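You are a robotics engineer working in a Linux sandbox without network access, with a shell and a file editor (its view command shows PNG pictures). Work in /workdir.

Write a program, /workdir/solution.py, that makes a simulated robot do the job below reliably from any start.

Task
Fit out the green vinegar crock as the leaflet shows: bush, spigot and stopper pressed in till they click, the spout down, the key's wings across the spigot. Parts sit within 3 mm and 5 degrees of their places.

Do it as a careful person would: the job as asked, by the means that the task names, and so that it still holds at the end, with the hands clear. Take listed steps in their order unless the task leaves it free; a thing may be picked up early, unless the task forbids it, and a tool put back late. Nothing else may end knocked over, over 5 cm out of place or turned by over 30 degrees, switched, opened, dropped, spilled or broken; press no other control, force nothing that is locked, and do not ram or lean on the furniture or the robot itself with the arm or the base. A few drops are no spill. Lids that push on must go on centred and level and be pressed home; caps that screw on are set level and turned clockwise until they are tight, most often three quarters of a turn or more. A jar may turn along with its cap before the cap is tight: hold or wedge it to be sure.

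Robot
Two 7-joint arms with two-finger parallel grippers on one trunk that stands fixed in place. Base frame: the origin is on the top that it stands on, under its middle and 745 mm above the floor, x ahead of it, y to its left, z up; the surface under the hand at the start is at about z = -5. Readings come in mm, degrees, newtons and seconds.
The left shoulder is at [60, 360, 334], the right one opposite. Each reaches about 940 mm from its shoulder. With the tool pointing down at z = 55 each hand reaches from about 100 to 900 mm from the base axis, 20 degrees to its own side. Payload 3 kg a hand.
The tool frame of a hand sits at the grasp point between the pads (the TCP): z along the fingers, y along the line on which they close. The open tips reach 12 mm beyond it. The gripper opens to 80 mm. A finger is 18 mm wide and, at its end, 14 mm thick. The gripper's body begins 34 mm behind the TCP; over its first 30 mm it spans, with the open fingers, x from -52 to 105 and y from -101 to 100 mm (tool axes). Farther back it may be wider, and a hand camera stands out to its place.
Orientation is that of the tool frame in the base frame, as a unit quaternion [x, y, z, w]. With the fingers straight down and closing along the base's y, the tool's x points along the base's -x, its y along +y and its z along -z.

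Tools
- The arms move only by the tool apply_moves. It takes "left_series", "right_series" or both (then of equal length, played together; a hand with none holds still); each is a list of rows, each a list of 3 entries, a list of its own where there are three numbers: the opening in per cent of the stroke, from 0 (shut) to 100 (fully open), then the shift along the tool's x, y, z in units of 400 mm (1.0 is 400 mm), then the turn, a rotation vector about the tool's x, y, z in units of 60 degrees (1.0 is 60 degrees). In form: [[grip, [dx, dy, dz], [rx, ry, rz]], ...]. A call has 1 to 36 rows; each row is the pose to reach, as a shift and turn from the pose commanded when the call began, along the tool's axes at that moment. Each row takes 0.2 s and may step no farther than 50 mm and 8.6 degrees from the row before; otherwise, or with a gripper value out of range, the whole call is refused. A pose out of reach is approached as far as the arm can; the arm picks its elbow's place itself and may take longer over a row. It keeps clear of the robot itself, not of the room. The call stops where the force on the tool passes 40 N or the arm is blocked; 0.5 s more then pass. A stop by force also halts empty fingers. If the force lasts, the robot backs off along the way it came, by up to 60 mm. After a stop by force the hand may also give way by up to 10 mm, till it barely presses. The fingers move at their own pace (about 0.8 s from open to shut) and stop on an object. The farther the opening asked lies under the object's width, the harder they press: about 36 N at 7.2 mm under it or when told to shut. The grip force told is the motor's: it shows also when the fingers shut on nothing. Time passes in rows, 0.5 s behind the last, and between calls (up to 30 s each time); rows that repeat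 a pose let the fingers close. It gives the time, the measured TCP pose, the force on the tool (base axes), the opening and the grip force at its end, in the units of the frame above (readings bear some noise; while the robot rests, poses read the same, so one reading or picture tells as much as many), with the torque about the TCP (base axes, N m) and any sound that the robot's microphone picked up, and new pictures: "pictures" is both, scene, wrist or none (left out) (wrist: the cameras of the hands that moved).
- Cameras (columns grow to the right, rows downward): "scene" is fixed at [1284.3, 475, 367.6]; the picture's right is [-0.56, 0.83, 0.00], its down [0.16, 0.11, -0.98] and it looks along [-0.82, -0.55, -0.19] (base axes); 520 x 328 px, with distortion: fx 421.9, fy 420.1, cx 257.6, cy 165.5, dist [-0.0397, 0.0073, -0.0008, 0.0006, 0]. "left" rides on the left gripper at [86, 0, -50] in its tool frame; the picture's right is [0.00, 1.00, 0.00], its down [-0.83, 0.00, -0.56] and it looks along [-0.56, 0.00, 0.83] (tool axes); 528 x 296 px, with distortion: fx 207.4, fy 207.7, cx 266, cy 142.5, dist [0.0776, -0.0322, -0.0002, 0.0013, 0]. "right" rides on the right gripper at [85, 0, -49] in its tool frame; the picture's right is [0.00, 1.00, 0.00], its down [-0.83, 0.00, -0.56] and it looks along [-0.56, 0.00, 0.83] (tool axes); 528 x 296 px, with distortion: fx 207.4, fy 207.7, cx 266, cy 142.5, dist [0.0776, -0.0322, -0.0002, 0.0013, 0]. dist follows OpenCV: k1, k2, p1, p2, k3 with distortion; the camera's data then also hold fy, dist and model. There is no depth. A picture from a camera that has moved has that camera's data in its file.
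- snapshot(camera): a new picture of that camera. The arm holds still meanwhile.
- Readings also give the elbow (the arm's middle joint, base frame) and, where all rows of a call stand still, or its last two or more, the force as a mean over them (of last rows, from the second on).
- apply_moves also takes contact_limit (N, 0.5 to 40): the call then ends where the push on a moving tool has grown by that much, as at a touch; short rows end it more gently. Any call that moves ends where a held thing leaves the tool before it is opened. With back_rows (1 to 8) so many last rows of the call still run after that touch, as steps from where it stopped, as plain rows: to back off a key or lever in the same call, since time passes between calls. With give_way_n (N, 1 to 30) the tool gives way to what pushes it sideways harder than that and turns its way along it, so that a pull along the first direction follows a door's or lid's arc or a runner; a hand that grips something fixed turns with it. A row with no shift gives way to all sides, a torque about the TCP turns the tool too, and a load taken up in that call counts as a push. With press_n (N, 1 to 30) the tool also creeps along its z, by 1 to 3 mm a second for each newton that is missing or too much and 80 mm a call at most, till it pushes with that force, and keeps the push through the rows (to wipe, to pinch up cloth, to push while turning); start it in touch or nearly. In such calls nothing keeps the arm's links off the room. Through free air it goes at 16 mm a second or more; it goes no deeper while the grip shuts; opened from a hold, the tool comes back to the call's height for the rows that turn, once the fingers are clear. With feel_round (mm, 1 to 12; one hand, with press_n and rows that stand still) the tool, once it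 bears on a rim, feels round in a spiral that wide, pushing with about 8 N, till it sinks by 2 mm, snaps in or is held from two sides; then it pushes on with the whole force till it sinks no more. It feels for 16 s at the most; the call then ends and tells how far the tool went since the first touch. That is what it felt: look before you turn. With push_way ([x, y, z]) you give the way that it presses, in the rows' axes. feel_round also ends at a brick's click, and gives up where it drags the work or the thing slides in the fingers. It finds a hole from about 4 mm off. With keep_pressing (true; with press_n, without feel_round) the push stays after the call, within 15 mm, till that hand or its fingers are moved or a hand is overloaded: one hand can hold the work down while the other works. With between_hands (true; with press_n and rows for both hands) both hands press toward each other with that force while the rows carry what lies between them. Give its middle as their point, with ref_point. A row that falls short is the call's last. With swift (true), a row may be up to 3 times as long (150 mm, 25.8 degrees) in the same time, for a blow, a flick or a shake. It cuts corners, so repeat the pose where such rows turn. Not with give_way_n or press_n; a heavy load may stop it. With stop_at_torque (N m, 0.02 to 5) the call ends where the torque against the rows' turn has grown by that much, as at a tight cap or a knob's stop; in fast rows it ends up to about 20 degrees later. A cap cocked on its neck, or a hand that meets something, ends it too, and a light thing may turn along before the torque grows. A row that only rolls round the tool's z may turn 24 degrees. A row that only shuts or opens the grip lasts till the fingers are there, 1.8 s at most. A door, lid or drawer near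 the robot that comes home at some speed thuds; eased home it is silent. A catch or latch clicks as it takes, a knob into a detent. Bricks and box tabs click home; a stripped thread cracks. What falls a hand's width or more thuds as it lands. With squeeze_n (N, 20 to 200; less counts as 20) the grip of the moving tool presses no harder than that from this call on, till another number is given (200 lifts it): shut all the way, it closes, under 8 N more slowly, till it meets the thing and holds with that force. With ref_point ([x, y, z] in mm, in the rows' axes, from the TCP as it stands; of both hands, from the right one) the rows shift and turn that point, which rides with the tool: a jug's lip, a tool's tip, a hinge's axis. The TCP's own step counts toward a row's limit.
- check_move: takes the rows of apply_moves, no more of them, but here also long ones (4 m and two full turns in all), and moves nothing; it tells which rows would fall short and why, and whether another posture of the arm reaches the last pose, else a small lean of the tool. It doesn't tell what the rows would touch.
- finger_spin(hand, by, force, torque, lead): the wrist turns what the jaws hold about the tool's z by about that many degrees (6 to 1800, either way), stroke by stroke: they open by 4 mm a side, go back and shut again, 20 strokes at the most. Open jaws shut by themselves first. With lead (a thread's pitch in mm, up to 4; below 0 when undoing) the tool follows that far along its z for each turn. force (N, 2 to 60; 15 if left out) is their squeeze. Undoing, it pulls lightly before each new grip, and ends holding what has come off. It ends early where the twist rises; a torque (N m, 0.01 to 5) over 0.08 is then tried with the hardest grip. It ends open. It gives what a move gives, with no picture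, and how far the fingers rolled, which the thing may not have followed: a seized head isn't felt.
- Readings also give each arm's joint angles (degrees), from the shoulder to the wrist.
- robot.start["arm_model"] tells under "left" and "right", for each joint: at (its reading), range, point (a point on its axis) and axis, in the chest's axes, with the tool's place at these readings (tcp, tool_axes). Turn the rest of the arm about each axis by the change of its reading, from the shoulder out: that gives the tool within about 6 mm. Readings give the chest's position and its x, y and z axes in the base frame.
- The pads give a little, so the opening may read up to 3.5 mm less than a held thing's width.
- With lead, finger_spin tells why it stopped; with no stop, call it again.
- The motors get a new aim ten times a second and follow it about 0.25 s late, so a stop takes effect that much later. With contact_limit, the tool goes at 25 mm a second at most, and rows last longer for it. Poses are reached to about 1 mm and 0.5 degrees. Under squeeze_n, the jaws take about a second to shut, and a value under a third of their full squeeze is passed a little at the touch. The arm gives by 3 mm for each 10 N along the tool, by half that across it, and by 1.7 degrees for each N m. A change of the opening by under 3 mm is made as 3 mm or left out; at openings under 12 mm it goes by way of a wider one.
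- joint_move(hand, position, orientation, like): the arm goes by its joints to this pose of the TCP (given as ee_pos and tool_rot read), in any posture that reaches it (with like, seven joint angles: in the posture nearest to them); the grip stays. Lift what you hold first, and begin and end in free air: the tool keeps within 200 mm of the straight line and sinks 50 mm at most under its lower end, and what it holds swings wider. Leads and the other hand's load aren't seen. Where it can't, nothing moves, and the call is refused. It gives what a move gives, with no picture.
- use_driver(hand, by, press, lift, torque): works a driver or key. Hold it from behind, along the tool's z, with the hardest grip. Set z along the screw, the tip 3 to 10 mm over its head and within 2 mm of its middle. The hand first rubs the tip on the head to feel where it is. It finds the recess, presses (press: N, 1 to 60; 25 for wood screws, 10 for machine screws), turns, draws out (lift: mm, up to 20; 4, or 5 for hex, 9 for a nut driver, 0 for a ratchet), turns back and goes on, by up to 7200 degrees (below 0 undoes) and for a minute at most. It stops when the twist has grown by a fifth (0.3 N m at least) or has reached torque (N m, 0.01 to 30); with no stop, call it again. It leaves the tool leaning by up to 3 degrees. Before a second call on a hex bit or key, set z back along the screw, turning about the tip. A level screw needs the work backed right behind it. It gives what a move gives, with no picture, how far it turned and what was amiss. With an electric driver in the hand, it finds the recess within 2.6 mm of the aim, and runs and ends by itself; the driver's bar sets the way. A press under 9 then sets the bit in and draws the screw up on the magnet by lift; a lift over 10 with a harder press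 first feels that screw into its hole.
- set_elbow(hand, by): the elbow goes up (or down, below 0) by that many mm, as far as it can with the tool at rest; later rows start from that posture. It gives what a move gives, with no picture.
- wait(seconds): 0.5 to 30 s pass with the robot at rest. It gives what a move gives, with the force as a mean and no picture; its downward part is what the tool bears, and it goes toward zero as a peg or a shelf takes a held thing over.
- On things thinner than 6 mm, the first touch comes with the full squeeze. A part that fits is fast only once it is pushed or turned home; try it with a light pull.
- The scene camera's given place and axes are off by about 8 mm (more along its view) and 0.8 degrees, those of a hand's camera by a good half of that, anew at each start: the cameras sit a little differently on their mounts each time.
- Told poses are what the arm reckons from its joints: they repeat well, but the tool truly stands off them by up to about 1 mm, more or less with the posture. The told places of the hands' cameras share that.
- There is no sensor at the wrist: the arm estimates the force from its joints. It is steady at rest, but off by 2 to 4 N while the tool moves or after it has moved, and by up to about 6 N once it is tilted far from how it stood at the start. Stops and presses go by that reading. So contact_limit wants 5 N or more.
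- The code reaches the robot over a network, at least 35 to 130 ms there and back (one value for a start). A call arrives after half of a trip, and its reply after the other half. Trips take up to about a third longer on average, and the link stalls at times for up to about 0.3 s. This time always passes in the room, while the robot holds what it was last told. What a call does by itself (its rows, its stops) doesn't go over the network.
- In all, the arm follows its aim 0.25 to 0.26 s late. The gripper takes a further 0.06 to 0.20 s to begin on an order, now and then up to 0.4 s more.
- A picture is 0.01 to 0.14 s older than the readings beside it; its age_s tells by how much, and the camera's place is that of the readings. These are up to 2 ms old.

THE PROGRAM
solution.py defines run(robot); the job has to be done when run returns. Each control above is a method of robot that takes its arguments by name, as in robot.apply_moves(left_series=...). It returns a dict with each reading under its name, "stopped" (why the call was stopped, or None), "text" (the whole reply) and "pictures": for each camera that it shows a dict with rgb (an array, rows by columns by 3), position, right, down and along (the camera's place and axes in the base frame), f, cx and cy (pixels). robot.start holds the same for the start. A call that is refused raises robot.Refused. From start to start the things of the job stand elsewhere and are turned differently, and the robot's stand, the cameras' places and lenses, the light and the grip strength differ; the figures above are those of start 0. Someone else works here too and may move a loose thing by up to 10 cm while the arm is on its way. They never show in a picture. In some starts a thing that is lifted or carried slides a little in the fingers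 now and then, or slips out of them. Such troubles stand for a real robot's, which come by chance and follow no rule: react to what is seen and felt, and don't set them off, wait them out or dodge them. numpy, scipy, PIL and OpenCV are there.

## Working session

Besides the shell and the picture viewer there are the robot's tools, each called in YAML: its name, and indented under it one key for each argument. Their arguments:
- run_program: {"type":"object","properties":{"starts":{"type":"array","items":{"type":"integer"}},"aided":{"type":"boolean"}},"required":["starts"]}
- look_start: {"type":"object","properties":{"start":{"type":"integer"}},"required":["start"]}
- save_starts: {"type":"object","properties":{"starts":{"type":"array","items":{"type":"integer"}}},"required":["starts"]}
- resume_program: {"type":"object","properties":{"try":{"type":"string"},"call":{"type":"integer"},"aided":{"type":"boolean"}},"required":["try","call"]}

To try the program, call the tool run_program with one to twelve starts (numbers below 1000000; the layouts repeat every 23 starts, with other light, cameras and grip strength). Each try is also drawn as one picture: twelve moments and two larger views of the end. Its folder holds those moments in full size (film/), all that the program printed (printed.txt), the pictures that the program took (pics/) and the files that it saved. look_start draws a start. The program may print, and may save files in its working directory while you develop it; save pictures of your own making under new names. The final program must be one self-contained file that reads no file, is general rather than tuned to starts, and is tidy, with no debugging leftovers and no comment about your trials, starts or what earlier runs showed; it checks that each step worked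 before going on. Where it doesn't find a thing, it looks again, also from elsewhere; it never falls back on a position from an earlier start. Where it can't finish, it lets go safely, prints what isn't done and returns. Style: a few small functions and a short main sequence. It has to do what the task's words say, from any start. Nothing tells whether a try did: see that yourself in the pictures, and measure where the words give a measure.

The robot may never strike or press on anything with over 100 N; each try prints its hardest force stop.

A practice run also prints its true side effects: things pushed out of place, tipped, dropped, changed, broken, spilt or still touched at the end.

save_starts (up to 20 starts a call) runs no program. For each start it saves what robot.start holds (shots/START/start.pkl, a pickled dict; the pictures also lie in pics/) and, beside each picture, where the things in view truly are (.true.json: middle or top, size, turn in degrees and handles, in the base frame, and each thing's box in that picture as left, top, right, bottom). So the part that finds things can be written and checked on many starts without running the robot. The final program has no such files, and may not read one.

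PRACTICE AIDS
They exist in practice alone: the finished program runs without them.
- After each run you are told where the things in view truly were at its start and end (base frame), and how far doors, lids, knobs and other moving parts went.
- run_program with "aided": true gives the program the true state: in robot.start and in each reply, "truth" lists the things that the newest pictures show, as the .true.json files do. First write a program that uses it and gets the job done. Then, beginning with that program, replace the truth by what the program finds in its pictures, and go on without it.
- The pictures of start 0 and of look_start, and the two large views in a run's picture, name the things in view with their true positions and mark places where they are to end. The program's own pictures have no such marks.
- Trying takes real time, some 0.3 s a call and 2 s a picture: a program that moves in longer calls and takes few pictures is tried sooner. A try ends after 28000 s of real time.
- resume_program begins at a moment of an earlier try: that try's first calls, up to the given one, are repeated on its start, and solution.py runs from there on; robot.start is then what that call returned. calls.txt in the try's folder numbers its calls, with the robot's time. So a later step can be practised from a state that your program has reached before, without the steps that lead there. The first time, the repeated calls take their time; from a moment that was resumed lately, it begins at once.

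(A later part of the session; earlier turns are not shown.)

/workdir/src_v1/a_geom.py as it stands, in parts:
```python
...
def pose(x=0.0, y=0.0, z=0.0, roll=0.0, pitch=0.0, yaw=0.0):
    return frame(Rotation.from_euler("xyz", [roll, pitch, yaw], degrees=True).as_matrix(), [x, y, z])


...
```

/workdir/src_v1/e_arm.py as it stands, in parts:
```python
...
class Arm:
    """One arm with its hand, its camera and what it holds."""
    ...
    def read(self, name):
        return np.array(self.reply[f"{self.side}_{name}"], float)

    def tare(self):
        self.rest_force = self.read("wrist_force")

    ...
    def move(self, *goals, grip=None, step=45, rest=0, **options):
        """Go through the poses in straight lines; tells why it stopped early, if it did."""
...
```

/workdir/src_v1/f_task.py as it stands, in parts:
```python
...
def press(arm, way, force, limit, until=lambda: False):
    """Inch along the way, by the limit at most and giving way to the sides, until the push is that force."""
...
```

```bash
cd /workdir && grep -l "passed its limit" runs/*/log.txt | tr '\n' ' '; for f in $(grep -l "passed its limit" runs/0[3-5]*/log.txt); do echo "== $f"; awk '/# =====/{p=$3} /passed its limit/{print p; print a2; print a1; print $0} {a2=a1;a1=$0}' $f | sed 's/q=\[[^]]*\]//; s/(the readings.*//' | cut -c1-260; done
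```

```text
runs/009_start3/log.txt runs/012_start0/log.txt runs/014_start0/log.txt runs/014_start3/log.txt runs/015_start0/log.txt runs/015_start3/log.txt runs/016_start3/log.txt runs/036_start42/log.txt runs/043_start41/log.txt runs/047_start62/log.txt runs/051_start71/log.txt == runs/036_start42/log.txt
bush
130 apply_moves left {} t=202.6 p=[424.6, 95.6, 208.1] F=[-8.9, 10.3, 30.1] w=11.2/38.0  
131 apply_moves left {} t=203.8 p=[424.1, 95.8, 208.0] F=[10.0, 0.4, -0.4] w=11.2/38.0  
132 apply_moves left {} t=204.7 p=[424.2, 96.0, 208.0] F=[-4.7, 3.2, 3.9] w=11.2/38.2  stops so far: 1, the hardest at 40 N | stopped in row 2 (left hand): the force on the tool passed its limit at 40 N 
bush
131 apply_moves left {} t=203.8 p=[424.1, 95.8, 208.0] F=[10.0, 0.4, -0.4] w=11.2/38.0  
132 apply_moves left {} t=204.7 p=[424.2, 96.0, 208.0] F=[-4.7, 3.2, 3.9] w=11.2/38.2  stops so far: 1, the hardest at 40 N | stopped in row 2 (left hand): the force on the tool passed its limit at 40 N 
# TROUBLE stopped in row 2 (left hand): the force on the tool passed its limit at 40 N 
== runs/043_start41/log.txt
spigot
662 check_move right {} every row is in reach
# travel right 7 0 2.3 (230, (0, 0, 0, 0, 0, 0, 0))
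663 apply_moves right {} t=1415.3 p=[494.6, -304.2, 113.5] F=[0.0, -0.7, -1.4] w=79.7/0.1  stops so far: 1, the hardest at 60 N | stopped in row 27 (right hand): the force on the tool passed its limit at 60 N 
spigot
# travel right 7 0 2.3 (230, (0, 0, 0, 0, 0, 0, 0))
663 apply_moves right {} t=1415.3 p=[494.6, -304.2, 113.5] F=[0.0, -0.7, -1.4] w=79.7/0.1  stops so far: 1, the hardest at 60 N | stopped in row 27 (right hand): the force on the tool passed its limit at 60 N 
# TROUBLE stopped in row 27 (right hand): the force on the tool passed its limit at 60 N 
== runs/047_start62/log.txt
grate
315 apply_moves left {} t=569.4 p=[341.9, 99.8, 210.2] F=[1.8, 0.2, 6.6] w=15.8/31.3  
316 apply_moves left {} t=570.6 p=[342.0, 100.5, 210.0] F=[2.7, 0.8, 4.0] w=15.8/31.1  
317 apply_moves left {} t=572.0 p=[340.7, 101.2, 209.3] F=[0.9, 1.0, 0.3] w=15.8/31.0  stops so far: 1, the hardest at 40 N | stopped in row 3 (left hand): the force on the tool passed its limit at 40 N 
grate
316 apply_moves left {} t=570.6 p=[342.0, 100.5, 210.0] F=[2.7, 0.8, 4.0] w=15.8/31.1  
317 apply_moves left {} t=572.0 p=[340.7, 101.2, 209.3] F=[0.9, 1.0, 0.3] w=15.8/31.0  stops so far: 1, the hardest at 40 N | stopped in row 3 (left hand): the force on the tool passed its limit at 40 N 
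# TROUBLE stopped in row 3 (left hand): the force on the tool passed its limit at 40 N 
== runs/051_start71/log.txt
grate
364 apply_moves right {} t=672.3 p=[445.9, -46.1, 211.8] F=[-0.8, 1.4, 9.8] w=16.0/30.1  
365 apply_moves right {} t=673.4 p=[445.9, -46.1, 211.8] F=[-1.2, 0.3, 5.6] w=16.0/30.0  
366 apply_moves right {} t=674.9 p=[445.5, -46.6, 211.5] F=[-1.4, -0.3, -0.5] w=16.0/30.1  stops so far: 1, the hardest at 40 N | stopped in row 3 (right hand): the force on the tool passed its limit at 40 N 
```

```bash
cd /workdir && cat runs/052_start82/printed.txt; awk '{d=$2-t; t=$2; printf "%s:%.1f%s ", $1,d,($4=="apply_moves"?"":substr($4,1,1))}' runs/052_start82/calls.txt
```

```text
1:1.9 2:1.8 3:0.2s 4:1.4 5:0.1s 6:1.6 7:0.1s 8:2.4s 9:1.8 10:1.8 11:0.1s 12:1.6 13:0.2s 14:1.6 15:0.1s 16:2.5s 17:10.2c 18:4.2 19:1.8j 20:0.1c 21:5.1 22:0.1s 23:0.2c 24:4.4 25:1.2 26:0.1s 27:1.4 28:0.1s 29:1.1 30:0.9c 31:6.2 32:0.2c 33:3.6 34:0.1s 35:30.1c 36:7.8 37:2.5 38:1.2 39:0.1s 40:1.4 41:0.2s 42:1.2 43:2.1 44:0.2s 45:3.5 46:1.8 47:0.1s 48:2.7 49:2.1c 50:3.0 51:0.1c 52:5.2 53:1.1 54:0.1s 55:4.0 56:2.0 57:1.2 58:0.1s 59:1.4 60:0.2s 61:1.0 62:3.8 63:2.9 64:1.3 65:1.2 66:1.3 67:1.2 68:1.2 69:1.2 70:1.2 71:1.3 72:1.2 73:1.2 74:1.2 75:1.2 76:1.2 77:1.2 78:1.3 79:1.2 80:1.2 81:2.0 82:3.3 83:1.2 84:1.4 85:1.2 86:0.2s 87:1.4 88:0.2s 89:1.0 90:1.3 91:1.2 92:1.2 93:0.2c 94:7.8 95:1.4 96:1.7 97:2.6 98:1.2 99:1.6 100:7.9c 101:6.8 102:1.0 103:1.2 104:0.1s 105:1.5 106:0.1s 107:1.0 108:2.1 109:0.1s 110:3.6 111:1.8 112:0.1s 113:2.7 114:0.6c 115:2.4 116:1.2 117:0.1s 118:1.4 119:0.3s 120:1.1 121:4.3 122:3.6 123:1.2 124:1.2 125:1.2 126:1.4 127:1.6 128:3.2 129:1.2 130:1.4 131:1.2 132:0.1s 133:1.5 134:0.1s 135:1.0 136:9.3c 137:7.8 138:1.0 139:0.2c 140:7.8 141:1.0 142:1.3 143:0.1s 144:1.4 145:0.1s 146:1.1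 147:2.9 148:0.3s 149:3.3 150:2.1 151:0.7c 152:7.2 153:1.0 154:0.2s 155:3.9 156:2.0 157:1.2 158:1.3 159:1.2 160:1.2 161:1.3 162:1.2 163:1.2 164:1.2 165:1.2 166:1.2 167:1.2 168:1.3 169:1.2 170:1.2 171:1.2 172:1.2 173:1.2 174:1.3 175:1.4 176:1.2 177:1.2 178:2.1 179:3.4 180:1.2 181:1.4 182:1.2 183:0.1s 184:1.5 185:0.1s 186:1.0 187:1.3 188:1.2 189:1.2 190:0.2c 191:7.0 192:1.0 193:2.1 194:2.6 195:1.2 196:1.6 197:8.9c 198:4.8 199:1.0 200:1.2 201:0.1s 202:1.4 203:0.1s 204:1.1 205:2.0 206:0.1s 207:3.5 208:1.8 209:0.1s 210:2.3 211:0.5c 212:6.6 213:1.0 214:1.3 215:0.1s 216:1.4 217:0.1s 218:1.1 219:4.1 220:1.9 221:1.2 222:1.2 223:1.2 224:1.2 225:1.3 226:1.2 227:1.6 228:3.5 229:1.2 230:1.4 231:10.0c 232:7.8 233:1.0 234:1.0 235:0.2c 236:7.8 237:1.0 238:1.2 239:0.2s 240:1.4 241:0.1s 242:1.0 243:2.0 244:0.1s 245:3.3 246:2.0 247:0.4c 248:7.4 249:1.0 250:0.1s 251:4.0 252:2.1 253:1.0 254:1.2 255:1.2 256:1.2 257:1.2 258:1.2 259:1.3 260:1.2 261:1.2 262:1.2 263:1.2 264:1.2 265:1.3 266:1.2 267:1.1 268:1.3 269:1.2 270:1.2 271:1.2 272:1.2 273:1.2 274:1.2 275:1.3 276:1.2 277:1.2 278:1.2 279:1.2 280:1.2 281:1.2 282:1.2 283:1.2 284:1.2 285:1.3 286:2.0 287:3.2 288:1.2 289:1.4 290:1.2 291:0.2s 292:1.4 293:0.1s 294:1.1 295:1.3 296:1.2 297:1.2 298:1.2 299:0.2c 300:7.4 301:1.0 302:2.0 303:2.6 304:1.3 305:1.7 306:8.0c 307:6.6 308:0.1c 309:5.0 310:1.1 311:1.2 312:0.1s 313:1.5 314:0.1s 315:1.0 316:2.0 317:0.1s 318:3.5 319:1.8 320:0.1s 321:2.4 322:0.2c 323:4.7 324:1.0 325:1.2 326:0.1s 327:1.4 328:0.1s 329:1.0 330:3.4 331:5.9 332:1.2 333:1.2 334:1.2 335:1.3 336:1.2 337:1.3 338:1.7 339:3.4 340:1.2 341:1.4 342:1.2 343:0.1s 344:1.5 345:0.1s 346:1.1 347:8.5c 348:4.6 349:1.0 350:1.2j 351:0.2c 352:7.0 353:1.2 354:0.2s 355:1.4 356:0.1s 357:1.1 358:2.3 359:0.2s 360:3.6 361:1.8 362:0.1s 363:2.6 364:0.4c 365:7.6 366:1.2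 367:0.1s 368:1.4 369:0.2s 370:1.0 371:4.1 372:1.0 373:1.0 374:2.5 375:1.2 376:1.2 377:1.2 378:1.3 379:1.2 380:1.2 381:1.2 382:1.2 383:1.2 384:1.3 385:1.6 386:3.4 387:1.2 388:1.4 389:1.3 390:0.2s 391:1.5 392:0.1s 393:1.0 394:13.2c 395:6.7 396:1.3 397:0.1s 398:1.4 399:0.1s 400:1.0 401:2.0 402:0.1s 403:3.5 404:1.8 405:0.2s 406:2.3 407:0.3c 408:3.5 409:1.3 410:0.1s 411:1.4 412:0.1s 413:1.1 414:3.3 415:1.0 416:4.1 417:1.2 418:1.2 419:1.3 420:1.2 421:1.2 422:1.3 423:1.2 424:1.2 425:1.2 426:1.7 427:3.4 428:1.2 429:1.2 430:1.2 431:0.2s 432:1.4 433:0.1s 434:1.3 435:1.0c 436:6.1 437:1.2 438:0.1s 439:1.2 440:0.1s 441:0.8 442:2.0 443:0.1s 444:3.4 445:2.0 446:0.1s 447:2.4 448:0.3c 449:2.6 450:1.2 451:0.1s 452:1.7 453:0.1s 454:1.0 455:3.9 456:2.4 457:1.2 458:1.2 459:1.2 460:1.3 461:1.6 462:3.2 463:1.2 464:1.4 465:1.3 466:0.1s 467:1.4 468:0.1s 469:1.0 470:0.5c 471:5.4 472:1.0 
```

```bash
cd /workdir && cat > /tmp/exp3.py <<'E'

def run(robot):
    arms = left, right = Arm(robot, "left"), Arm(robot, "right")
    left.other, right.other = right, left
    arm = left; arm.grip = 0
    def say(): print(arm.reply['t'], arm.read('ee_pos'), arm.read('wrist_force'), arm.reply.get('left_mean force'), arm.reply['stopped'])
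    for i in range(4):
        arm.move(pose(z=-1.45)@arm.tool, rest=2); say()
        if arm.reply['stopped']: return
    import time
    t0=time.time(); n=0
    arm.rest_force=np.array([0,0,-2.8])
    for c in range(60):
        for f in (2, 9, 20):
            press(arm, np.array([0,0,-1.]), f, 8)
            if arm.reply['stopped']:
                print('cycle',c,f); say()
                if 'crash' in arm.reply['text']: return
        press(arm, np.array([0,0,-1.]), 2, 8)
        arm.move(pose(z=3)@arm.tool, step=2.5)
        arm.move(pose(z=-7)@arm.tool, step=2.5, contact_limit=7)
        if 'passed' in arm.reply['text']: print('cycle',c,'contact'); say()
        if 'crash' in arm.reply['text']: return
    say(); print(time.time()-t0)
def note(*a): pass
E
cat src/a_geom.py src/b_models.py src/c_view.py src/d_find.py src/e_arm.py src/f_task.py /tmp/exp3.py > solution.py
```

```text
(no output)
```

resume_program:
  try: "052_start81"
  call: 447
  aided: true

```text
start 81: the program ran to its end; ended at 887 s after 1 calls; force stops 1, the hardest at 162 N; side effects: crock bush on the floor; crock spigot on the floor; crock key on the floor; crock broken; crock lid is still touched; picture: runs/058_start81/film.png
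truly, at the start (base frame, mm): spigot key middle [703.0, 177.0, 31.0], turned -99.0 degrees; round wooden grate middle [387.0, -326.0, 35.0], turned 119.0 degrees; stoneware lid middle [543.0, 241.0, 29.0], turned -104.0 degrees; filling cup middle [374.0, -453.0, 41.0], turned -17.0 degrees; cork bush middle [505.0, -266.0, 31.0], turned 78.0 degrees; boxwood spigot middle [599.0, 133.0, 38.0], turned 78.0 degrees; knobbed stopper middle [356.0, -159.0, 28.0], turned -39.0 degrees
truly, at the end (base frame, mm): spigot key middle [1132.0, -382.0, -725.0], turned -151.0 degrees; round wooden grate middle [418.0, -36.0, 181.0], turned 160.0 degrees; stoneware lid middle [422.0, -46.0, 240.0], turned 148.0 degrees; filling cup middle [374.0, -454.0, 41.0], turned -17.0 degrees; cork bush middle [1085.0, -378.0, -726.0], turned 72.0 degrees; boxwood spigot middle [1118.0, -395.0, -728.0], turned 78.0 degrees; knobbed stopper middle [356.0, -160.0, 28.0], turned -39.0 degrees; crock parts board middle [491.0, -60.0, 20.0], turned 78.0 degrees; leaflet middle [242.0, 263.0, 130.0], turned 78.0 degrees
887.2 [422.9 -45.7 255.6] [ 0.5 -0.1  5.4] [-28.39, 15.52, 34.76] stopped in row 3 (left hand): the force on the tool passed its limit at 162 N (the readings are from after the stop); the commanded pose is now the measured one
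```

```bash
cd /workdir; for p in lid cup grate; do echo $p; for f in runs/051_start*/log.txt runs/047_start*/log.txt; do awk -v P=$p '/# =====/{p=$3} p==P && /# short/{printf "%s ", $3} p==P && /# seated/{printf "seat%s ", $0} END{print ""}' $f | sed 's/# seated//' | cut -c1-100; done; done
```

```text
lid
0.45 0.45 0.25 seat [ 0.37 -0.26  0.1 ] [ 0.41 -0.01 -0.29] 0.63 
0.55 0.55 0.55 seat [-0.59 -0.54  0.48] [ 0.32  0.43 -0.  ] 0.7 
0.1 -0.0 -0.0 seat [ 0.29 -0.01  0.12] [-0.49 -0.13 -0.32] 0.59 
-1.29 -1.29 -1.29 seat [0.31 1.66 0.1 ] [ 0.49 -0.18  0.  ] 0.58 
0.42 -0.18 -0.18 seat [-0.29  0.74  0.46] [ 0.25 -0.6  -0.05] 0.73 
-0.14 -0.34 -0.34 seat [-0.94  0.14 -0.19] [ 0.34 -0.01 -0.  ] 0.6 
0.25 0.15 0.05 seat [-0.54 -0.29  0.19] [ 0.08 -0.27 -0.05] 0.59 
-0.54 -0.64 -1.14 seat [-0.59  0.59 -0.49] [ 0.35 -0.02  0.  ] 0.56 
0.48 0.48 0.58 seat [ 0.36 -0.61  0.36] [-0.07  0.05  0.01] 0.6 
0.47 0.47 0.37 seat [-0.31  0.59  0.56] [ 0.04 -0.2  -0.  ] 0.61 
1.37 1.37 1.37 seat [0.6  0.57 0.09] [0.02 0.26 0.  ] 0.61 
0.44 0.44 0.34 seat [-0.25  0.58  0.19] [ 0.17  0.32 -0.  ] 0.6 

0.43 0.43 seat [ 0.08  0.42 -0.11] [ 0.17 -0.35 -0.  ] 0.58 

0.82 0.62 seat [-0.22 -0.24  0.73] [-0.2  -0.28  0.19] 0.58 
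2.7 2.9 0.5 seat [-1.51  1.06  0.63] [0.45 0.24 0.  ] 0.6 
-0.12 -0.42 seat [-0.71 -0.59 -0.34] [-0.38  0.55  0.  ] 0.56 
1.2 1.3 seat [ 0.2  -0.23  0.51] [-0.64  0.1   0.  ] 0.64 
0.83 0.73 seat [-0.15 -0.75  0.02] [-0.32 -0.16  0.  ] 0.59 

-0.13 -0.23 seat [0.37 0.84 0.17] [ 0.21 -0.32 -0.  ] 0.57 

0.8 0.7 seat [-0.18 -0.55  0.69] [-0.28  0.16  0.28] 0.56 
cup
-0.04 -0.04 -0.04 seat [ 0.5   0.42 -0.09] [ 0.11 -0.11  0.  ] 0.72 
0.12 0.13 0.02 seat [ 0.76 -0.05 -0.16] [0.06 0.17 0.13] 0.68 
-0.12 -0.22 -0.12 seat [ 0.82 -0.63  0.33] [-0.04 -0.03 -0.27] 0.72 
-0.4 -0.4 -0.51 seat [ 0.52  0.88 -0.36] [-0.06  0.05 -0.03] 0.63 
0.47 0.47 0.57 seat [-0.75 -0.45  0.47] [-0.28  0.64 -0.16] 0.73 
1.05 1.05 0.95 seat [-0.19 -0.61  0.43] [-0.12  0.22  0.  ] 0.6 
0.21 0.21 0.21 seat [ 0.04 -0.77  0.38] [-0.63 -0.35  0.  ] 0.61 
-0.31 -0.31 -0.31 seat [-0.19 -0.13  0.17] [ 0.11 -0.17  0.05] 0.86 
0.64 0.64 0.44 seat [0.02 0.88 0.38] [ 0.3  -0.69 -0.  ] 0.61 
-1.59 -1.59 -1.59 seat [-0.44 -0.32 -1.13] [-0.18 -0.09  0.  ] 0.83 
0.05 0.05 0.15 seat [ 0.3  -0.57  0.16] [-0.28  0.04  0.  ] 0.76 
-0.0 -0.0 -0.0 seat [ 0.29 -1.31  0.38] [-0.47  0.14 -0.06] 0.67 

-0.03 -0.23 seat [ 0.17 -0.25 -0.33] [-0.62 -0.23 -0.17] 0.71 

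0.38 0.18 seat [-0.38  0.2   0.19] [-0.29 -0.    0.02] 0.72 
-0.28 -0.28 seat [-0.12  1.23 -0.38] [0.4  0.04 0.  ] 0.75 
0.34 0.34 seat [-0.34  0.56  0.86] [ 0.28 -0.26  0.  ] 0.71 
-1.27 -1.47 seat [-0.02 -0.22 -0.59] [-0.12  0.    0.31] 0.61 
-0.58 -0.58 seat [-0.7   0.27 -0.69] [ 0.62 -0.03 -0.05] 0.82 

0.37 0.27 seat [-0.25  0.32  0.16] [ 0.07 -0.14 -0.  ] 0.59 

-1.15 -1.37 seat [-1.29 -0.15 -0.53] [-0.1   0.63 -0.16] 0.83 
grate
-1.45 -1.45 -1.55 seat [ 0.22 -0.7  -1.76] [-1.42 -0.25  0.11] 0.6 
-1.42 -1.62 -1.52 seat [-0.16 -1.25 -1.  ] [-1.05 -0.49 -0.  ] 0.49 
-0.84 -0.84 -0.74 seat [ 0.36 -0.27 -0.86] [-0.5  -0.63  0.  ] 0.58 
-2.06 -2.06 -1.96 seat [-0.95  0.23 -0.94] [ 0.33  1.44 -0.22] 0.54 
-0.55 -0.65 -0.55 seat [-1.06  1.42 -2.15] [ 0.86  0.89 -0.  ] 0.59 
-1.9 -1.9 -2.0 seat [ 0.77 -0.71 -1.11] [ 0.85  0.02 -0.15] 0.53 
-1.93 -1.93 -2.03 seat [-0.53  0.01 -1.93] [0.39 1.35 0.  ] 0.53 
0.64 0.64 0.64 seat [ 1.12  0.52 -1.78] [ 1.48  0.02 -0.  ] 0.62 
0.86 0.86 0.86 seat [-0.15 -0.73  0.03] [-0.28 -1.33 -0.  ] 0.49 
0.3 0.1 0.1 seat [ 0.35 -1.2  -0.2 ] [ 0.78 -0.69  0.03] 0.5 
-0.97 -0.97 -1.37 seat [-0.78 -0.17 -1.66] [ 0.18  1.56 -0.05] 0.69 
1.08 0.98 0.88 seat [ 1.4   0.06 -1.85] [-0.29 -1.98  0.  ] 0.59 

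-1.12 -1.32 seat [-1.58 -0.31 -2.14] [-0.02  1.34  0.03] 0.68 

-2.16 -3.16 seat [-0.85 -0.06 -1.72] [-0.26  1.24  0.18] 0.57 
-0.99 -2.79 seat [-0.45  0.25 -1.81] [-1.3   0.56 -0.01] 0.58 
0.71 0.41 seat [-0.72  1.41 -2.3 ] [ 0.18  1.3  -0.  ] 0.67 
0.18 -0.22 seat [-0.53  0.    0.28] [ 0.83  1.24 -0.  ] 0.56 
0.74 0.74 seat [ 0.37  0.52 -1.73] [ 0.15 -1.28  0.07] 0.65 
-1.13 0.46 seat [0.66 0.19 0.13] [-0.35 -0.5  -0.  ] 0.2 
0.98 0.58 seat [ 0.05 -1.03 -0.07] [ 0.22 -1.73 -0.  ] 0.48 

0.55 0.47 seat [ 0.63 -1.7  -1.39] [-2.08 -0.43  0.  ] 0.58 
```

```bash
cd /workdir && sed -i 's/z=-1.45/z=-2.5/; s/for i in range(4):/for i in range(2):/' /tmp/exp3.py && cat src/a_geom.py src/b_models.py src/c_view.py src/d_find.py src/e_arm.py src/f_task.py /tmp/exp3.py > solution.py
```

```text
(no output)
```

resume_program:
  try: "052_start81"
  call: 447
  aided: true

```text
start 81: the program ran to its end; ended at 1818 s after 804 calls; force stops 2, the hardest at 400 N; side effects: crock bush on the floor; crock spigot on the floor; crock key on the floor; crock grate on the floor; crock lid on the floor; crock broken; picture: runs/059_start81/film.png
truly, at the start (base frame, mm): spigot key middle [703.0, 177.0, 31.0], turned -99.0 degrees; round wooden grate middle [387.0, -326.0, 35.0], turned 119.0 degrees; stoneware lid middle [543.0, 241.0, 29.0], turned -104.0 degrees; filling cup middle [374.0, -453.0, 41.0], turned -17.0 degrees; cork bush middle [505.0, -266.0, 31.0], turned 78.0 degrees; boxwood spigot middle [599.0, 133.0, 38.0], turned 78.0 degrees; knobbed stopper middle [356.0, -159.0, 28.0], turned -39.0 degrees
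truly, at the end (base frame, mm): spigot key middle [1546.0, 1342.0, -725.0], turned -25.0 degrees; round wooden grate middle [1639.0, 1113.0, -721.0], turned -126.0 degrees; stoneware lid middle [85.0, -1002.0, -715.0], turned 57.0 degrees; filling cup middle [374.0, -455.0, 41.0], turned -17.0 degrees; cork bush middle [1501.0, 1328.0, -726.0], turned 92.0 degrees; boxwood spigot middle [1538.0, 1324.0, -729.0], turned 103.0 degrees; knobbed stopper middle [336.0, -168.0, 28.0], turned -44.0 degrees; crock parts board middle [491.0, -60.0, 20.0], turned 78.0 degrees; brown carton front bottom flap middle [498.0, -137.0, -221.0], turned to 0.0 degrees (shut 90.0, open 0.0); brown carton back bottom flap middle [530.0, 9.0, -212.0], turned to 0.0 degrees (shut 90.0, open 0.0); brown carton left bottom flap middle [487.0, -171.0, -215.0], turned to 0.0 degrees (shut 90.0, open 0.0); leaflet middle [243.0, 262.0, 130.0], turned 78.0 degrees; red tape gun middle [501.0, 298.0, -182.0], turned 168.0 degrees; cheese press base middle [466.0, -54.0, -354.0], turned 78.0 degrees; tape gun board middle [502.0, 307.0, -217.0], turned 78.0 degrees
truly, parts that move: brown carton back bottom flap turns from 90 (shut) to 0 (open) degrees: 0 at the start, 0 to 0 on the way, 0 at the end; brown carton left bottom flap turns from 90 (shut) to 0 (open) degrees: 0 at the start, 0 to 0 on the way, 0 at the end; brown carton front bottom flap turns from 90 (shut) to 0 (open) degrees: 0 at the start, 0 to 0 on the way, 0 at the end
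ed pose now lies on the row's line, as far along as the tool got
cycle 42 2
1541.4 [427.1 -64.9  77.5] [-0.4 -0.3  1.4] None stopped in row 3 (left hand): the force on the tool changed by as much as was asked; the commanded pose now lies on the row's line, as far along as the tool got
cycle 45 2
1594.8 [427.  -64.4  27.2] [-0.5  0.   1.1] None stopped in row 3 (left hand): the force on the tool changed by as much as was asked; the commanded pose now lies on the row's line, as far along as the tool got
cycle 46 2
1612.3 [427.5 -63.8  27.5] [-0.3 -0.7  0.8] None stopped in row 3 (left hand): the force on the tool changed by as much as was asked; the commanded pose now lies on the row's line, as far along as the tool got
cycle 47 2
1627.3 [427.4 -64.3  24. ] [-0.3 -0.8  0.4] None stopped in row 3 (left hand): the force on the tool changed by as much as was asked; the commanded pose now lies on the row's line, as far along as the tool got
cycle 49 2
1657.5 [426.6 -64.6  23.8] [0.2 0.  0.4] None stopped in row 3 (left hand): the force on the tool changed by as much as was asked; the commanded pose now lies on the row's line, as far along as the tool got
cycle 50 2
1670.3 [426.6 -64.   23.8] [-1.4 -1.   1.3] None stopped in row 3 (left hand): the force on the tool changed by as much as was asked; the commanded pose now lies on the row's line, as far along as the tool got
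cycle 50 contact
1682.8 [426.9 -64.1  23.9] [-1.2  0.2  1.9] None stopped in row 3 (left hand): the force on the tool passed its limit at 40 N (the readings are from after the stop); the commanded pose is now the measured one
cycle 52 2
1697.7 [426.7 -64.2  23.6] [-0.4  0.4  1.6] None stopped in row 3 (left hand): the force on the tool changed by as much as was asked; the commanded pose now lies on the row's line, as far along as the tool got
cycle 54 2
1726.8 [426.7 -64.3  23.9] [-0.1 -0.5  1.4] None stopped in row 3 (left hand): the force on the tool changed by as much as was asked; the commanded pose now lies on the row's line, as far along as the tool got
cycle 55 2
1739.6 [426.7 -64.3  23.6] [0.  0.3 1.4] None stopped in row 3 (left hand): the force on the tool changed by as much as was asked; the commanded pose now lies on the row's line, as far along as the tool got
1817.7 [426.7 -64.2  23.5] [0.5 0.1 2.3] None stopped in row 3 (left hand): the force on the tool changed by as much as was asked; the commanded pose now lies on the row's line, as far along as the tool got
1667.7454206943512
```

```bash
cd /workdir; head -40 runs/059_start81/printed.txt | cut -c1-150; awk 'NR>440{d=$2-t; t=$2; printf "%.1f ", d}' runs/059_start81/calls.txt | cut -c1-1500
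```

```text
886.4 [423.6 -45.8 245.7] [-1.   1.6  5.5] [-1.04, 1.65, 5.55] None
887.5 [423.6 -45.9 245.7] [-3.3  4.1 11.8] [-3.26, 4.1, 11.74] None
cycle 1 2
900.1 [423.  -45.5 245.4] [ 0.7 -0.5 -1.7] None stopped in row 3 (left hand): the force on the tool changed by as much as was asked; the commanded pos
cycle 2 2
912.9 [422.8 -45.5 245.4] [ 0.2 -1.4 -2.2] None stopped in row 3 (left hand): the force on the tool changed by as much as was asked; the commanded pos
cycle 3 2
925.7 [423.1 -45.8 244.9] [ 0.6 -0.4 -1.9] None stopped in row 3 (left hand): the force on the tool changed by as much as was asked; the commanded pos
cycle 4 2
938.4 [422.9 -45.6 244.6] [-0.1 -0.5 -2.3] None stopped in row 3 (left hand): the force on the tool changed by as much as was asked; the commanded pos
cycle 5 2
949.8 [423.  -45.5 244.9] [ 0.  -0.7 -1.7] None stopped in row 3 (left hand): the force on the tool changed by as much as was asked; the commanded pos
cycle 6 2
962.7 [423.7 -45.9 244.8] [-0.7 -0.4 -2.4] None stopped in row 3 (left hand): the force on the tool changed by as much as was asked; the commanded pos
cycle 8 2
986.9 [422.5 -45.6 244.6] [-0.6 -0.1 -2. ] None stopped in row 3 (left hand): the force on the tool changed by as much as was asked; the commanded pos
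cycle 9 2
999.5 [422.5 -45.5 244.9] [ 0.3 -0.9 -1.4] None stopped in row 3 (left hand): the force on the tool changed by as much as was asked; the commanded pos
cycle 10 2
1011.1 [422.9 -45.4 244.6] [ 0.  -0.6 -2.2] None stopped in row 3 (left hand): the force on the tool changed by as much as was asked; the commanded po
cycle 11 2
1023.7 [422.5 -45.4 244.9] [ 0.4 -0.2 -2.7] None stopped in row 3 (left hand): the force on the tool changed by as much as was asked; the commanded po
cycle 12 2
1035.3 [422.6 -45.8 244.7] [ 0.2 -0.8 -1.4] None stopped in row 3 (left hand): the force on the tool changed by as much as was asked; the commanded po
cycle 13 2
1047.9 [422.2 -45.3 244.9] [ 0.1 -1.5 -1.4] None stopped in row 3 (left hand): the force on the tool changed by as much as was asked; the commanded po
cycle 14 2
1058.3 [422.1 -45.9 244.7] [ 0.5 -1.6 -2.1] None stopped in row 3 (left hand): the force on the tool changed by as much as was asked; the commanded po
cycle 15 2
1071.0 [422.5 -46.1 244.6] [ 0.  -1.1 -2.1] None stopped in row 3 (left hand): the force on the tool changed by as much as was asked; the commanded po
cycle 16 2
1083.8 [422. -46. 245.] [-0.5 -0.6 -1.1] None stopped in row 3 (left hand): the force on the tool changed by as much as was asked; the commanded pose 
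cycle 17 2
1094.1 [422.1 -46.3 245. ] [ 0.4 -1.1 -2.5] None stopped in row 3 (left hand): the force on the tool changed by as much as was asked; the commanded po
cycle 18 2
1105.7 [422.4 -46.1 244.9] [ 1.2 -0.7 -1.7] None stopped in row 3 (left hand): the force on the tool changed by as much as was asked; the commanded po
cycle 19 2
1118.4 [421.9 -46.  244.9] [ 0.2 -1.3 -1.8] None stopped in row 3 (left hand): the force on the tool changed by as much as was asked; the commanded po
cycle 20 2
1131.5 [422.2 -46.6 244.9] [-0.9 -0.6 -0.9] None stopped in row 3 (left hand): the force on the tool changed by as much as was asked; the commanded po
875.8 0.0 1.0 4.1 1.0 1.0 2.3 1.2 1.1 1.2 1.1 1.2 1.2 1.1 1.2 1.2 1.1 1.2 1.0 1.1 1.2 1.1 1.2 1.2 1.1 1.2 1.1 1.2 1.2 0.9 1.4 1.1 1.2 1.2 1.1 1.2 1.1 1.2 1.2 1.3 1.0 1.2 1.2 1.1 1.2 1.2 1.1 1.2 1.2 1.1 1.2 0.9 1.3 1.2 1.2 1.1 1.2 1.1 1.2 1.2 1.1 1.0 1.1 1.2 1.2 1.1 1.2 1.3 1.1 1.2 1.1 1.2 1.0 1.3 1.1 1.2 1.1 1.2 1.2 1.1 1.2 1.2 0.9 1.2 1.2 1.2 1.1 1.2 1.1 1.2 1.2 1.1 1.2 1.0 1.3 1.1 1.2 1.1 1.2 1.1 1.2 1.2 1.1 1.2 1.0 1.2 1.2 1.2 1.1 1.2 1.2 1.1 1.2 1.2 0.9 1.3 1.2 1.2 1.1 1.2 1.2 1.1 1.2 1.1 1.2 1.0 1.1 1.1 1.2 1.2 1.2 1.1 1.2 1.2 1.1 1.0 1.3 1.1 1.2 1.2 1.1 1.2 1.1 1.2 1.2 1.1 1.0 1.2 1.2 1.1 1.2 1.2 1.1 1.2 1.2 0.9 1.3 1.2 1.2 1.1 1.2 1.1 1.2 1.2 1.1 1.2 1.0 1.2 1.2 1.2 1.1 1.2 1.1 1.2 1.2 1.1 1.2 1.0 1.3 1.2 1.2 1.1 1.2 1.2 1.1 1.2 1.0 1.1 1.1 1.2 1.2 1.1 1.2 1.1 1.2 1.2 0.9 1.4 1.1 1.2 1.1 1.2 1.2 1.1 1.2 1.2 1.1 1.0 1.3 1.2 1.1 1.2 1.4 1.2 1.1 1.2 1.2 1.1 1.0 1.4 1.2 1.1 1.2 1.2 1.1 1.2 1.1 1.0 1.4 1.1 1.2 1.2 1.1 1.3 1.2 1.1 1.2 1.0 1.3 1.2 1.2 1.1 1.2 1.1 1.2 1.2 1.1 1.0 1.3 1.2 1.2 1.1 1.2 1.2 1.1 0.9 1.0 1.3 1.2 1.1 1.2 1.1 1.2 1.2 1.1 1.2 1.2 1.1 1.2 1.2 1.1 1.0 1.1 1.2 1.2 1.1 1.2 1.1 1.2 1.2 1.1 1.2 1.2 1.1 1.2 1.1 1.2 1.2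 0.9 1.2 1.2 1.1 1.2 1.2 1.1 1.2 1.2 1.1 1.2 1.2 1.1 1.2 1.3 1.1 1.0 1.2 1.1 1.2 1.1 1.2 1.2 1.1 1.2 1.1 1.2 1.2 1.1 1.2 1.1 1.2 1.0 1.1 1.2 1.1 1.2 1.2 1.1 1.2 1.2 1.1 1.2 1.2 1.1 1.2 1.2 1.1 1.0 1.2 1.1 1.2 1.2 1.1 1.2 1.1 1.2 1.2 1.1 1.2 1.1 1.2 1.2 1.2 1.1 1.0 1.2 1.1 1.2 1.2 1.1 1.2 1.2 1.1 1.2 1.2 1.1 1.2 1.1 1.2 1.0 1.1 1.2 1.2 1.2 1.1 1.
```

```bash
cd /workdir; sed -n 39,100p runs/059_start81/printed.txt | paste - - | sed 's/the force on the tool//; s/stopped in//' | cut -c1-140
```

```text
cycle 20 2	1131.5 [422.2 -46.6 244.9] [-0.9 -0.6 -0.9] None  row 3 (left hand):  changed by as much as was asked; the commanded pose now lie
cycle 21 2	1142.0 [422.2 -46.3 244.8] [ 0.2 -0.8 -1.6] None  row 3 (left hand):  changed by as much as was asked; the commanded pose now lie
cycle 22 2	1153.7 [422.2 -46.4 244.8] [ 0.2 -1.2 -1.8] None  row 3 (left hand):  changed by as much as was asked; the commanded pose now lie
cycle 23 2	1165.3 [421.9 -46.5 244.9] [ 0.5 -1.2 -1.1] None  row 3 (left hand):  changed by as much as was asked; the commanded pose now lie
cycle 39 2	1490.3 [428.4 -64.8  90.2] [-0.1  0.1  0.9] None  row 3 (left hand):  changed by as much as was asked; the commanded pose now lie
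cycle 41 2	1526.3 [427.2 -65.   77.4] [ 0.2 -0.1  0.3] None  row 3 (left hand):  changed by as much as was asked; the commanded pose now lie
cycle 42 2	1541.4 [427.1 -64.9  77.5] [-0.4 -0.3  1.4] None  row 3 (left hand):  changed by as much as was asked; the commanded pose now lie
cycle 45 2	1594.8 [427.  -64.4  27.2] [-0.5  0.   1.1] None  row 3 (left hand):  changed by as much as was asked; the commanded pose now lie
cycle 46 2	1612.3 [427.5 -63.8  27.5] [-0.3 -0.7  0.8] None  row 3 (left hand):  changed by as much as was asked; the commanded pose now lie
cycle 47 2	1627.3 [427.4 -64.3  24. ] [-0.3 -0.8  0.4] None  row 3 (left hand):  changed by as much as was asked; the commanded pose now lie
cycle 49 2	1657.5 [426.6 -64.6  23.8] [0.2 0.  0.4] None  row 3 (left hand):  changed by as much as was asked; the commanded pose now lies o
cycle 50 2	1670.3 [426.6 -64.   23.8] [-1.4 -1.   1.3] None  row 3 (left hand):  changed by as much as was asked; the commanded pose now lie
cycle 50 contact	1682.8 [426.9 -64.1  23.9] [-1.2  0.2  1.9] None  row 3 (left hand):  passed its limit at 40 N (the readings are from after
cycle 52 2	1697.7 [426.7 -64.2  23.6] [-0.4  0.4  1.6] None  row 3 (left hand):  changed by as much as was asked; the commanded pose now lie
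cycle 54 2	1726.8 [426.7 -64.3  23.9] [-0.1 -0.5  1.4] None  row 3 (left hand):  changed by as much as was asked; the commanded pose now lie
cycle 55 2	1739.6 [426.7 -64.3  23.6] [0.  0.3 1.4] None  row 3 (left hand):  changed by as much as was asked; the commanded pose now lies o
1817.7 [426.7 -64.2  23.5] [0.5 0.1 2.3] None  row 3 (left hand):  changed by as much as was asked; the commanded pose now lies on the row's
```

View /workdir/runs/059_start81/film.png

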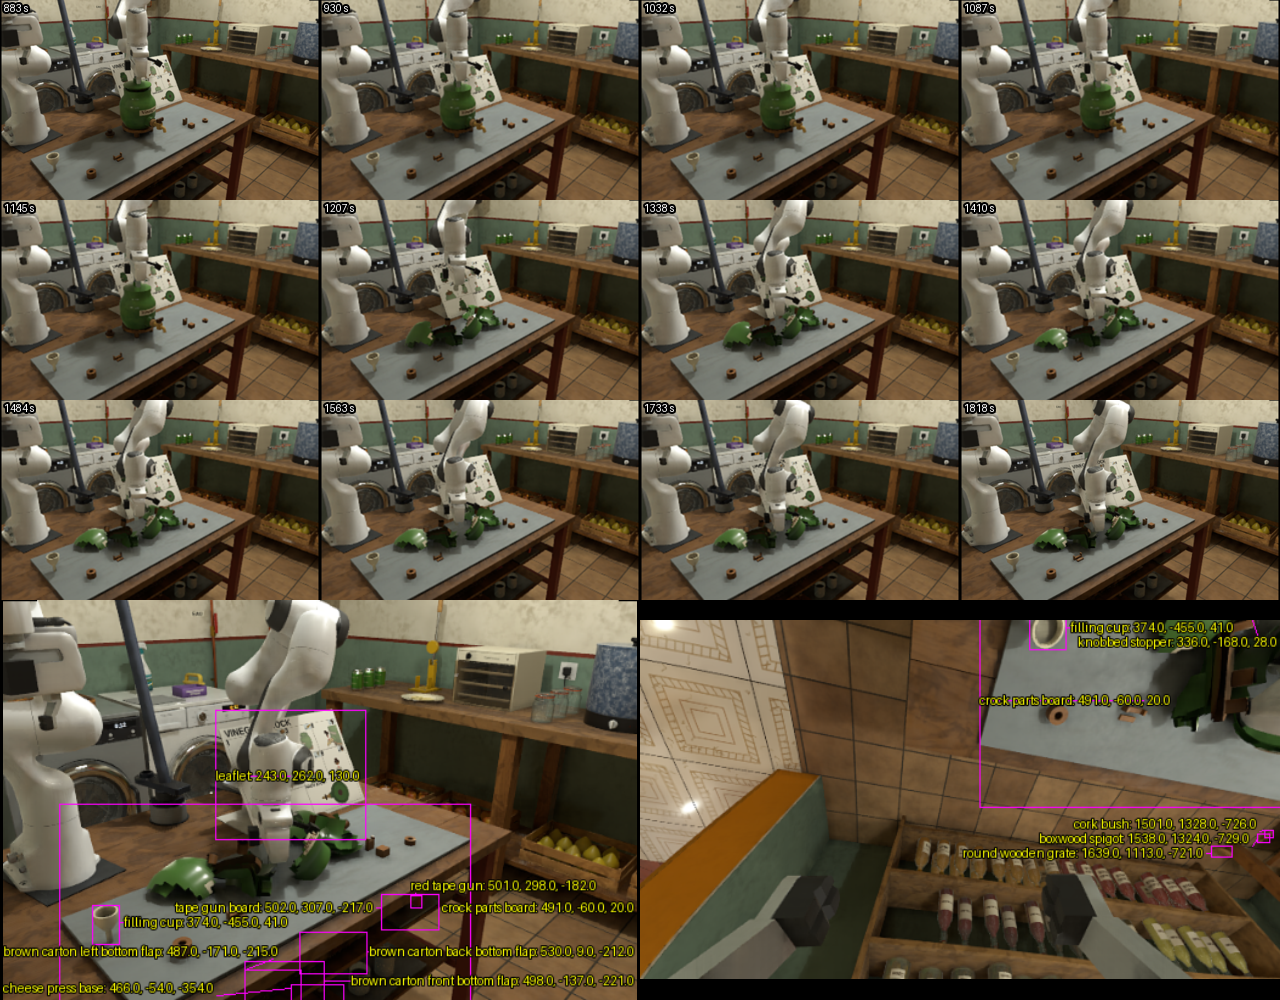

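```bash
cd /workdir && cat > /tmp/exp4.py <<'E'

class Spike(Exception): pass
def run(robot):
    arms = left, right = Arm(robot, "left"), Arm(robot, "right")
    left.other, right.other = right, left
    arm = left; arm.grip = 0
    where=[None]
    call=arm.call
    def spy(control, **k):
        r=call(control, **k)
        heard=[l for l in r['text'].splitlines() if l.startswith('heard')]
        if 'passed' in r['text'] or heard:
            print(where, r['t'], r['left_ee_pos'], r['left_wrist_force'], r['stopped'], heard)
            if 'crash' in r['text']: raise Spike
        return r
    arm.call=spy
    seat=arm.tool; down=np.array([0,0,-1.]); rng=np.random.default_rng(0)
    def jit(): return pose(*rng.normal(0,0.4,2))@seat@pose(roll=rng.normal(0,.2),pitch=rng.normal(0,.2),yaw=rng.uniform(-2,2))
    try:
        for c in range(120):
            where[0]='touch',c; s=jit()
            arm.move(pose(z=4)@s)
            arm.move(pose(z=-3)@s, step=1.5, contact_limit=5)
        print('touch done', arm.read('ee_pos'), arm.read('wrist_force'))
        for c in range(50):
            where[0]='release',c; s=jit()
            arm.move(pose(z=4)@s)
            arm.move(pose(z=-3)@s, step=1.5, contact_limit=5)
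            arm.move(grip=44, rest=1)
            arm.move(seat)
            arm.move(grip=0, rest=2, squeeze_n=60)
        print('release done', arm.read('ee_pos'), arm.read('wrist_force'))
        arm.move(pose(z=4)@seat); arm.tare()
        arm.move(pose(z=-3)@seat, step=2.5, contact_limit=7)
        for c in range(50):
            for f in (9, 20, 2):
                where[0]='press',c,f
                press(arm, down, f, 8)
        print('press done', arm.read('ee_pos'), arm.read('wrist_force'))
    except Spike: pass
def note(*a): pass
E
cat src/a_geom.py src/b_models.py src/c_view.py src/d_find.py src/e_arm.py src/f_task.py /tmp/exp4.py > solution.py
```

```text
(no output)
```

resume_program:
  try: "052_start81"
  call: 447
  aided: false

```text
start 81: the program ran to its end; ended at 1952 s after 923 calls; force stops 0; side effects: crock lid is still touched; picture: runs/060_start81/film.png
truly, at the start (base frame, mm): spigot key middle [703.0, 177.0, 31.0], turned -99.0 degrees; round wooden grate middle [387.0, -326.0, 35.0], turned 119.0 degrees; stoneware lid middle [543.0, 241.0, 29.0], turned -104.0 degrees; filling cup middle [374.0, -453.0, 41.0], turned -17.0 degrees; cork bush middle [505.0, -266.0, 31.0], turned 78.0 degrees; boxwood spigot middle [599.0, 133.0, 38.0], turned 78.0 degrees; knobbed stopper middle [356.0, -159.0, 28.0], turned -39.0 degrees
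truly, at the end (base frame, mm): spigot key middle [563.0, -76.0, 103.0], turned -100.0 degrees; stoneware lid middle [422.0, -46.0, 230.0], turned 150.0 degrees; filling cup middle [374.0, -455.0, 41.0], turned -17.0 degrees; cork bush middle [518.0, -67.0, 89.0], turned 78.0 degrees; boxwood spigot middle [555.0, -75.0, 86.0], turned 78.0 degrees; knobbed stopper middle [357.0, -161.0, 28.0], turned -39.0 degrees; stoneware crock middle [433.0, -48.0, 114.0], turned 78.0 degrees; crock parts board middle [491.0, -60.0, 20.0], turned 78.0 degrees; leaflet middle [243.0, 262.0, 130.0], turned 78.0 degrees
touch done [423.2 -46.1 245.7] [ 0.4 -1.6 -1.4]
release done [423.4 -45.8 245.6] [-0.2 -0.4  0.8]
press done [423.1 -44.2 244.8] [ 0.2 -0.9 -0.5]
```

```bash
cd /workdir && cat > solution.py <<'E'
def run(robot):
    print(' | '.join(l for l in robot.start['text'].splitlines() if 'ee_pos' in l or 'stop' in l or 'wrist_force' in l or 'mean' in l or 'heard' in l))
E
```

```text
(no output)
```

resume_program:
  try: "052_start82"
  call: 337
  aided: false

```text
start 82: the program ran to its end; ended at 620 s after 0 calls; force stops 1, the hardest at 60 N; side effects: crock grate is still touched; picture: runs/061_start82/film.png
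truly, at the start (base frame, mm): spigot key middle [710.0, 346.0, 34.0], turned 51.0 degrees; round wooden grate middle [521.0, -418.0, 38.0], turned -52.0 degrees; stoneware lid middle [503.0, 440.0, 32.0], turned 54.0 degrees; filling cup middle [307.0, -262.0, 44.0], turned 36.0 degrees; cork bush middle [539.0, -189.0, 34.0], turned 82.0 degrees; boxwood spigot middle [603.0, 216.0, 40.0], turned 82.0 degrees; knobbed stopper middle [388.0, 185.0, 30.0], turned -7.0 degrees; stoneware crock middle [450.0, 25.0, 117.0], turned 82.0 degrees; leaflet middle [252.0, 373.0, 132.0], turned 87.0 degrees; crock parts board middle [510.0, 17.0, 22.0], turned 82.0 degrees
truly, at the end (base frame, mm): spigot key middle [581.0, 6.0, 106.0], turned -97.0 degrees; round wooden grate middle [439.0, 26.0, 196.0], turned -90.0 degrees; stoneware lid middle [503.0, 440.0, 32.0], turned 54.0 degrees; filling cup middle [307.0, -263.0, 44.0], turned 36.0 degrees; cork bush middle [536.0, 12.0, 92.0], turned 82.0 degrees; boxwood spigot middle [573.0, 7.0, 88.0], turned 82.0 degrees; knobbed stopper middle [388.0, 185.0, 30.0], turned -7.0 degrees; stoneware crock middle [449.0, 25.0, 117.0], turned 82.0 degrees; crock parts board middle [510.0, 17.0, 22.0], turned 82.0 degrees; leaflet middle [252.0, 373.0, 132.0], turned 87.0 degrees; brown carton back bottom flap middle [543.0, 88.0, -209.0], turned to 0.0 degrees (shut 90.0, open 0.0); brown carton front bottom flap middle [523.0, -61.0, -219.0], turned to 0.0 degrees (shut 90.0, open 0.0); brown carton left bottom flap middle [515.0, -95.0, -212.0], turned to 0.0 degrees (shut 90.0, open 0.0)
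truly, parts that move: brown carton left bottom flap turns from 90 (shut) to 0 (open) degrees: 0 at the start, 0 to 0 on the way, 0 at the end; brown carton front bottom flap turns from 90 (shut) to 0 (open) degrees: 0 at the start, 0 to 0 on the way, 0 at the end; brown carton back bottom flap turns from 90 (shut) to 0 (open) degrees: 0 at the start, 0 to 0 on the way, 0 at the end
left_ee_pos: [438.5, 576.3, 429.5] | left_wrist_force: [0.5, 0.3, 1.2] | left_mean force: [0.76, -0.37, 0.97] | right_ee_pos: [439.1, 25.5, 214.7] | right_wrist_force: [0.6, -2.2, 1.6] | right_mean force: [-2.7, -3.08, 12.16] | stops so far: 1, the hardest at 60 N | stopped in row 3 (right hand): the force on the tool passed its limit at 60 N (the readings are from after the stop); the commanded pose is now the measured one
```

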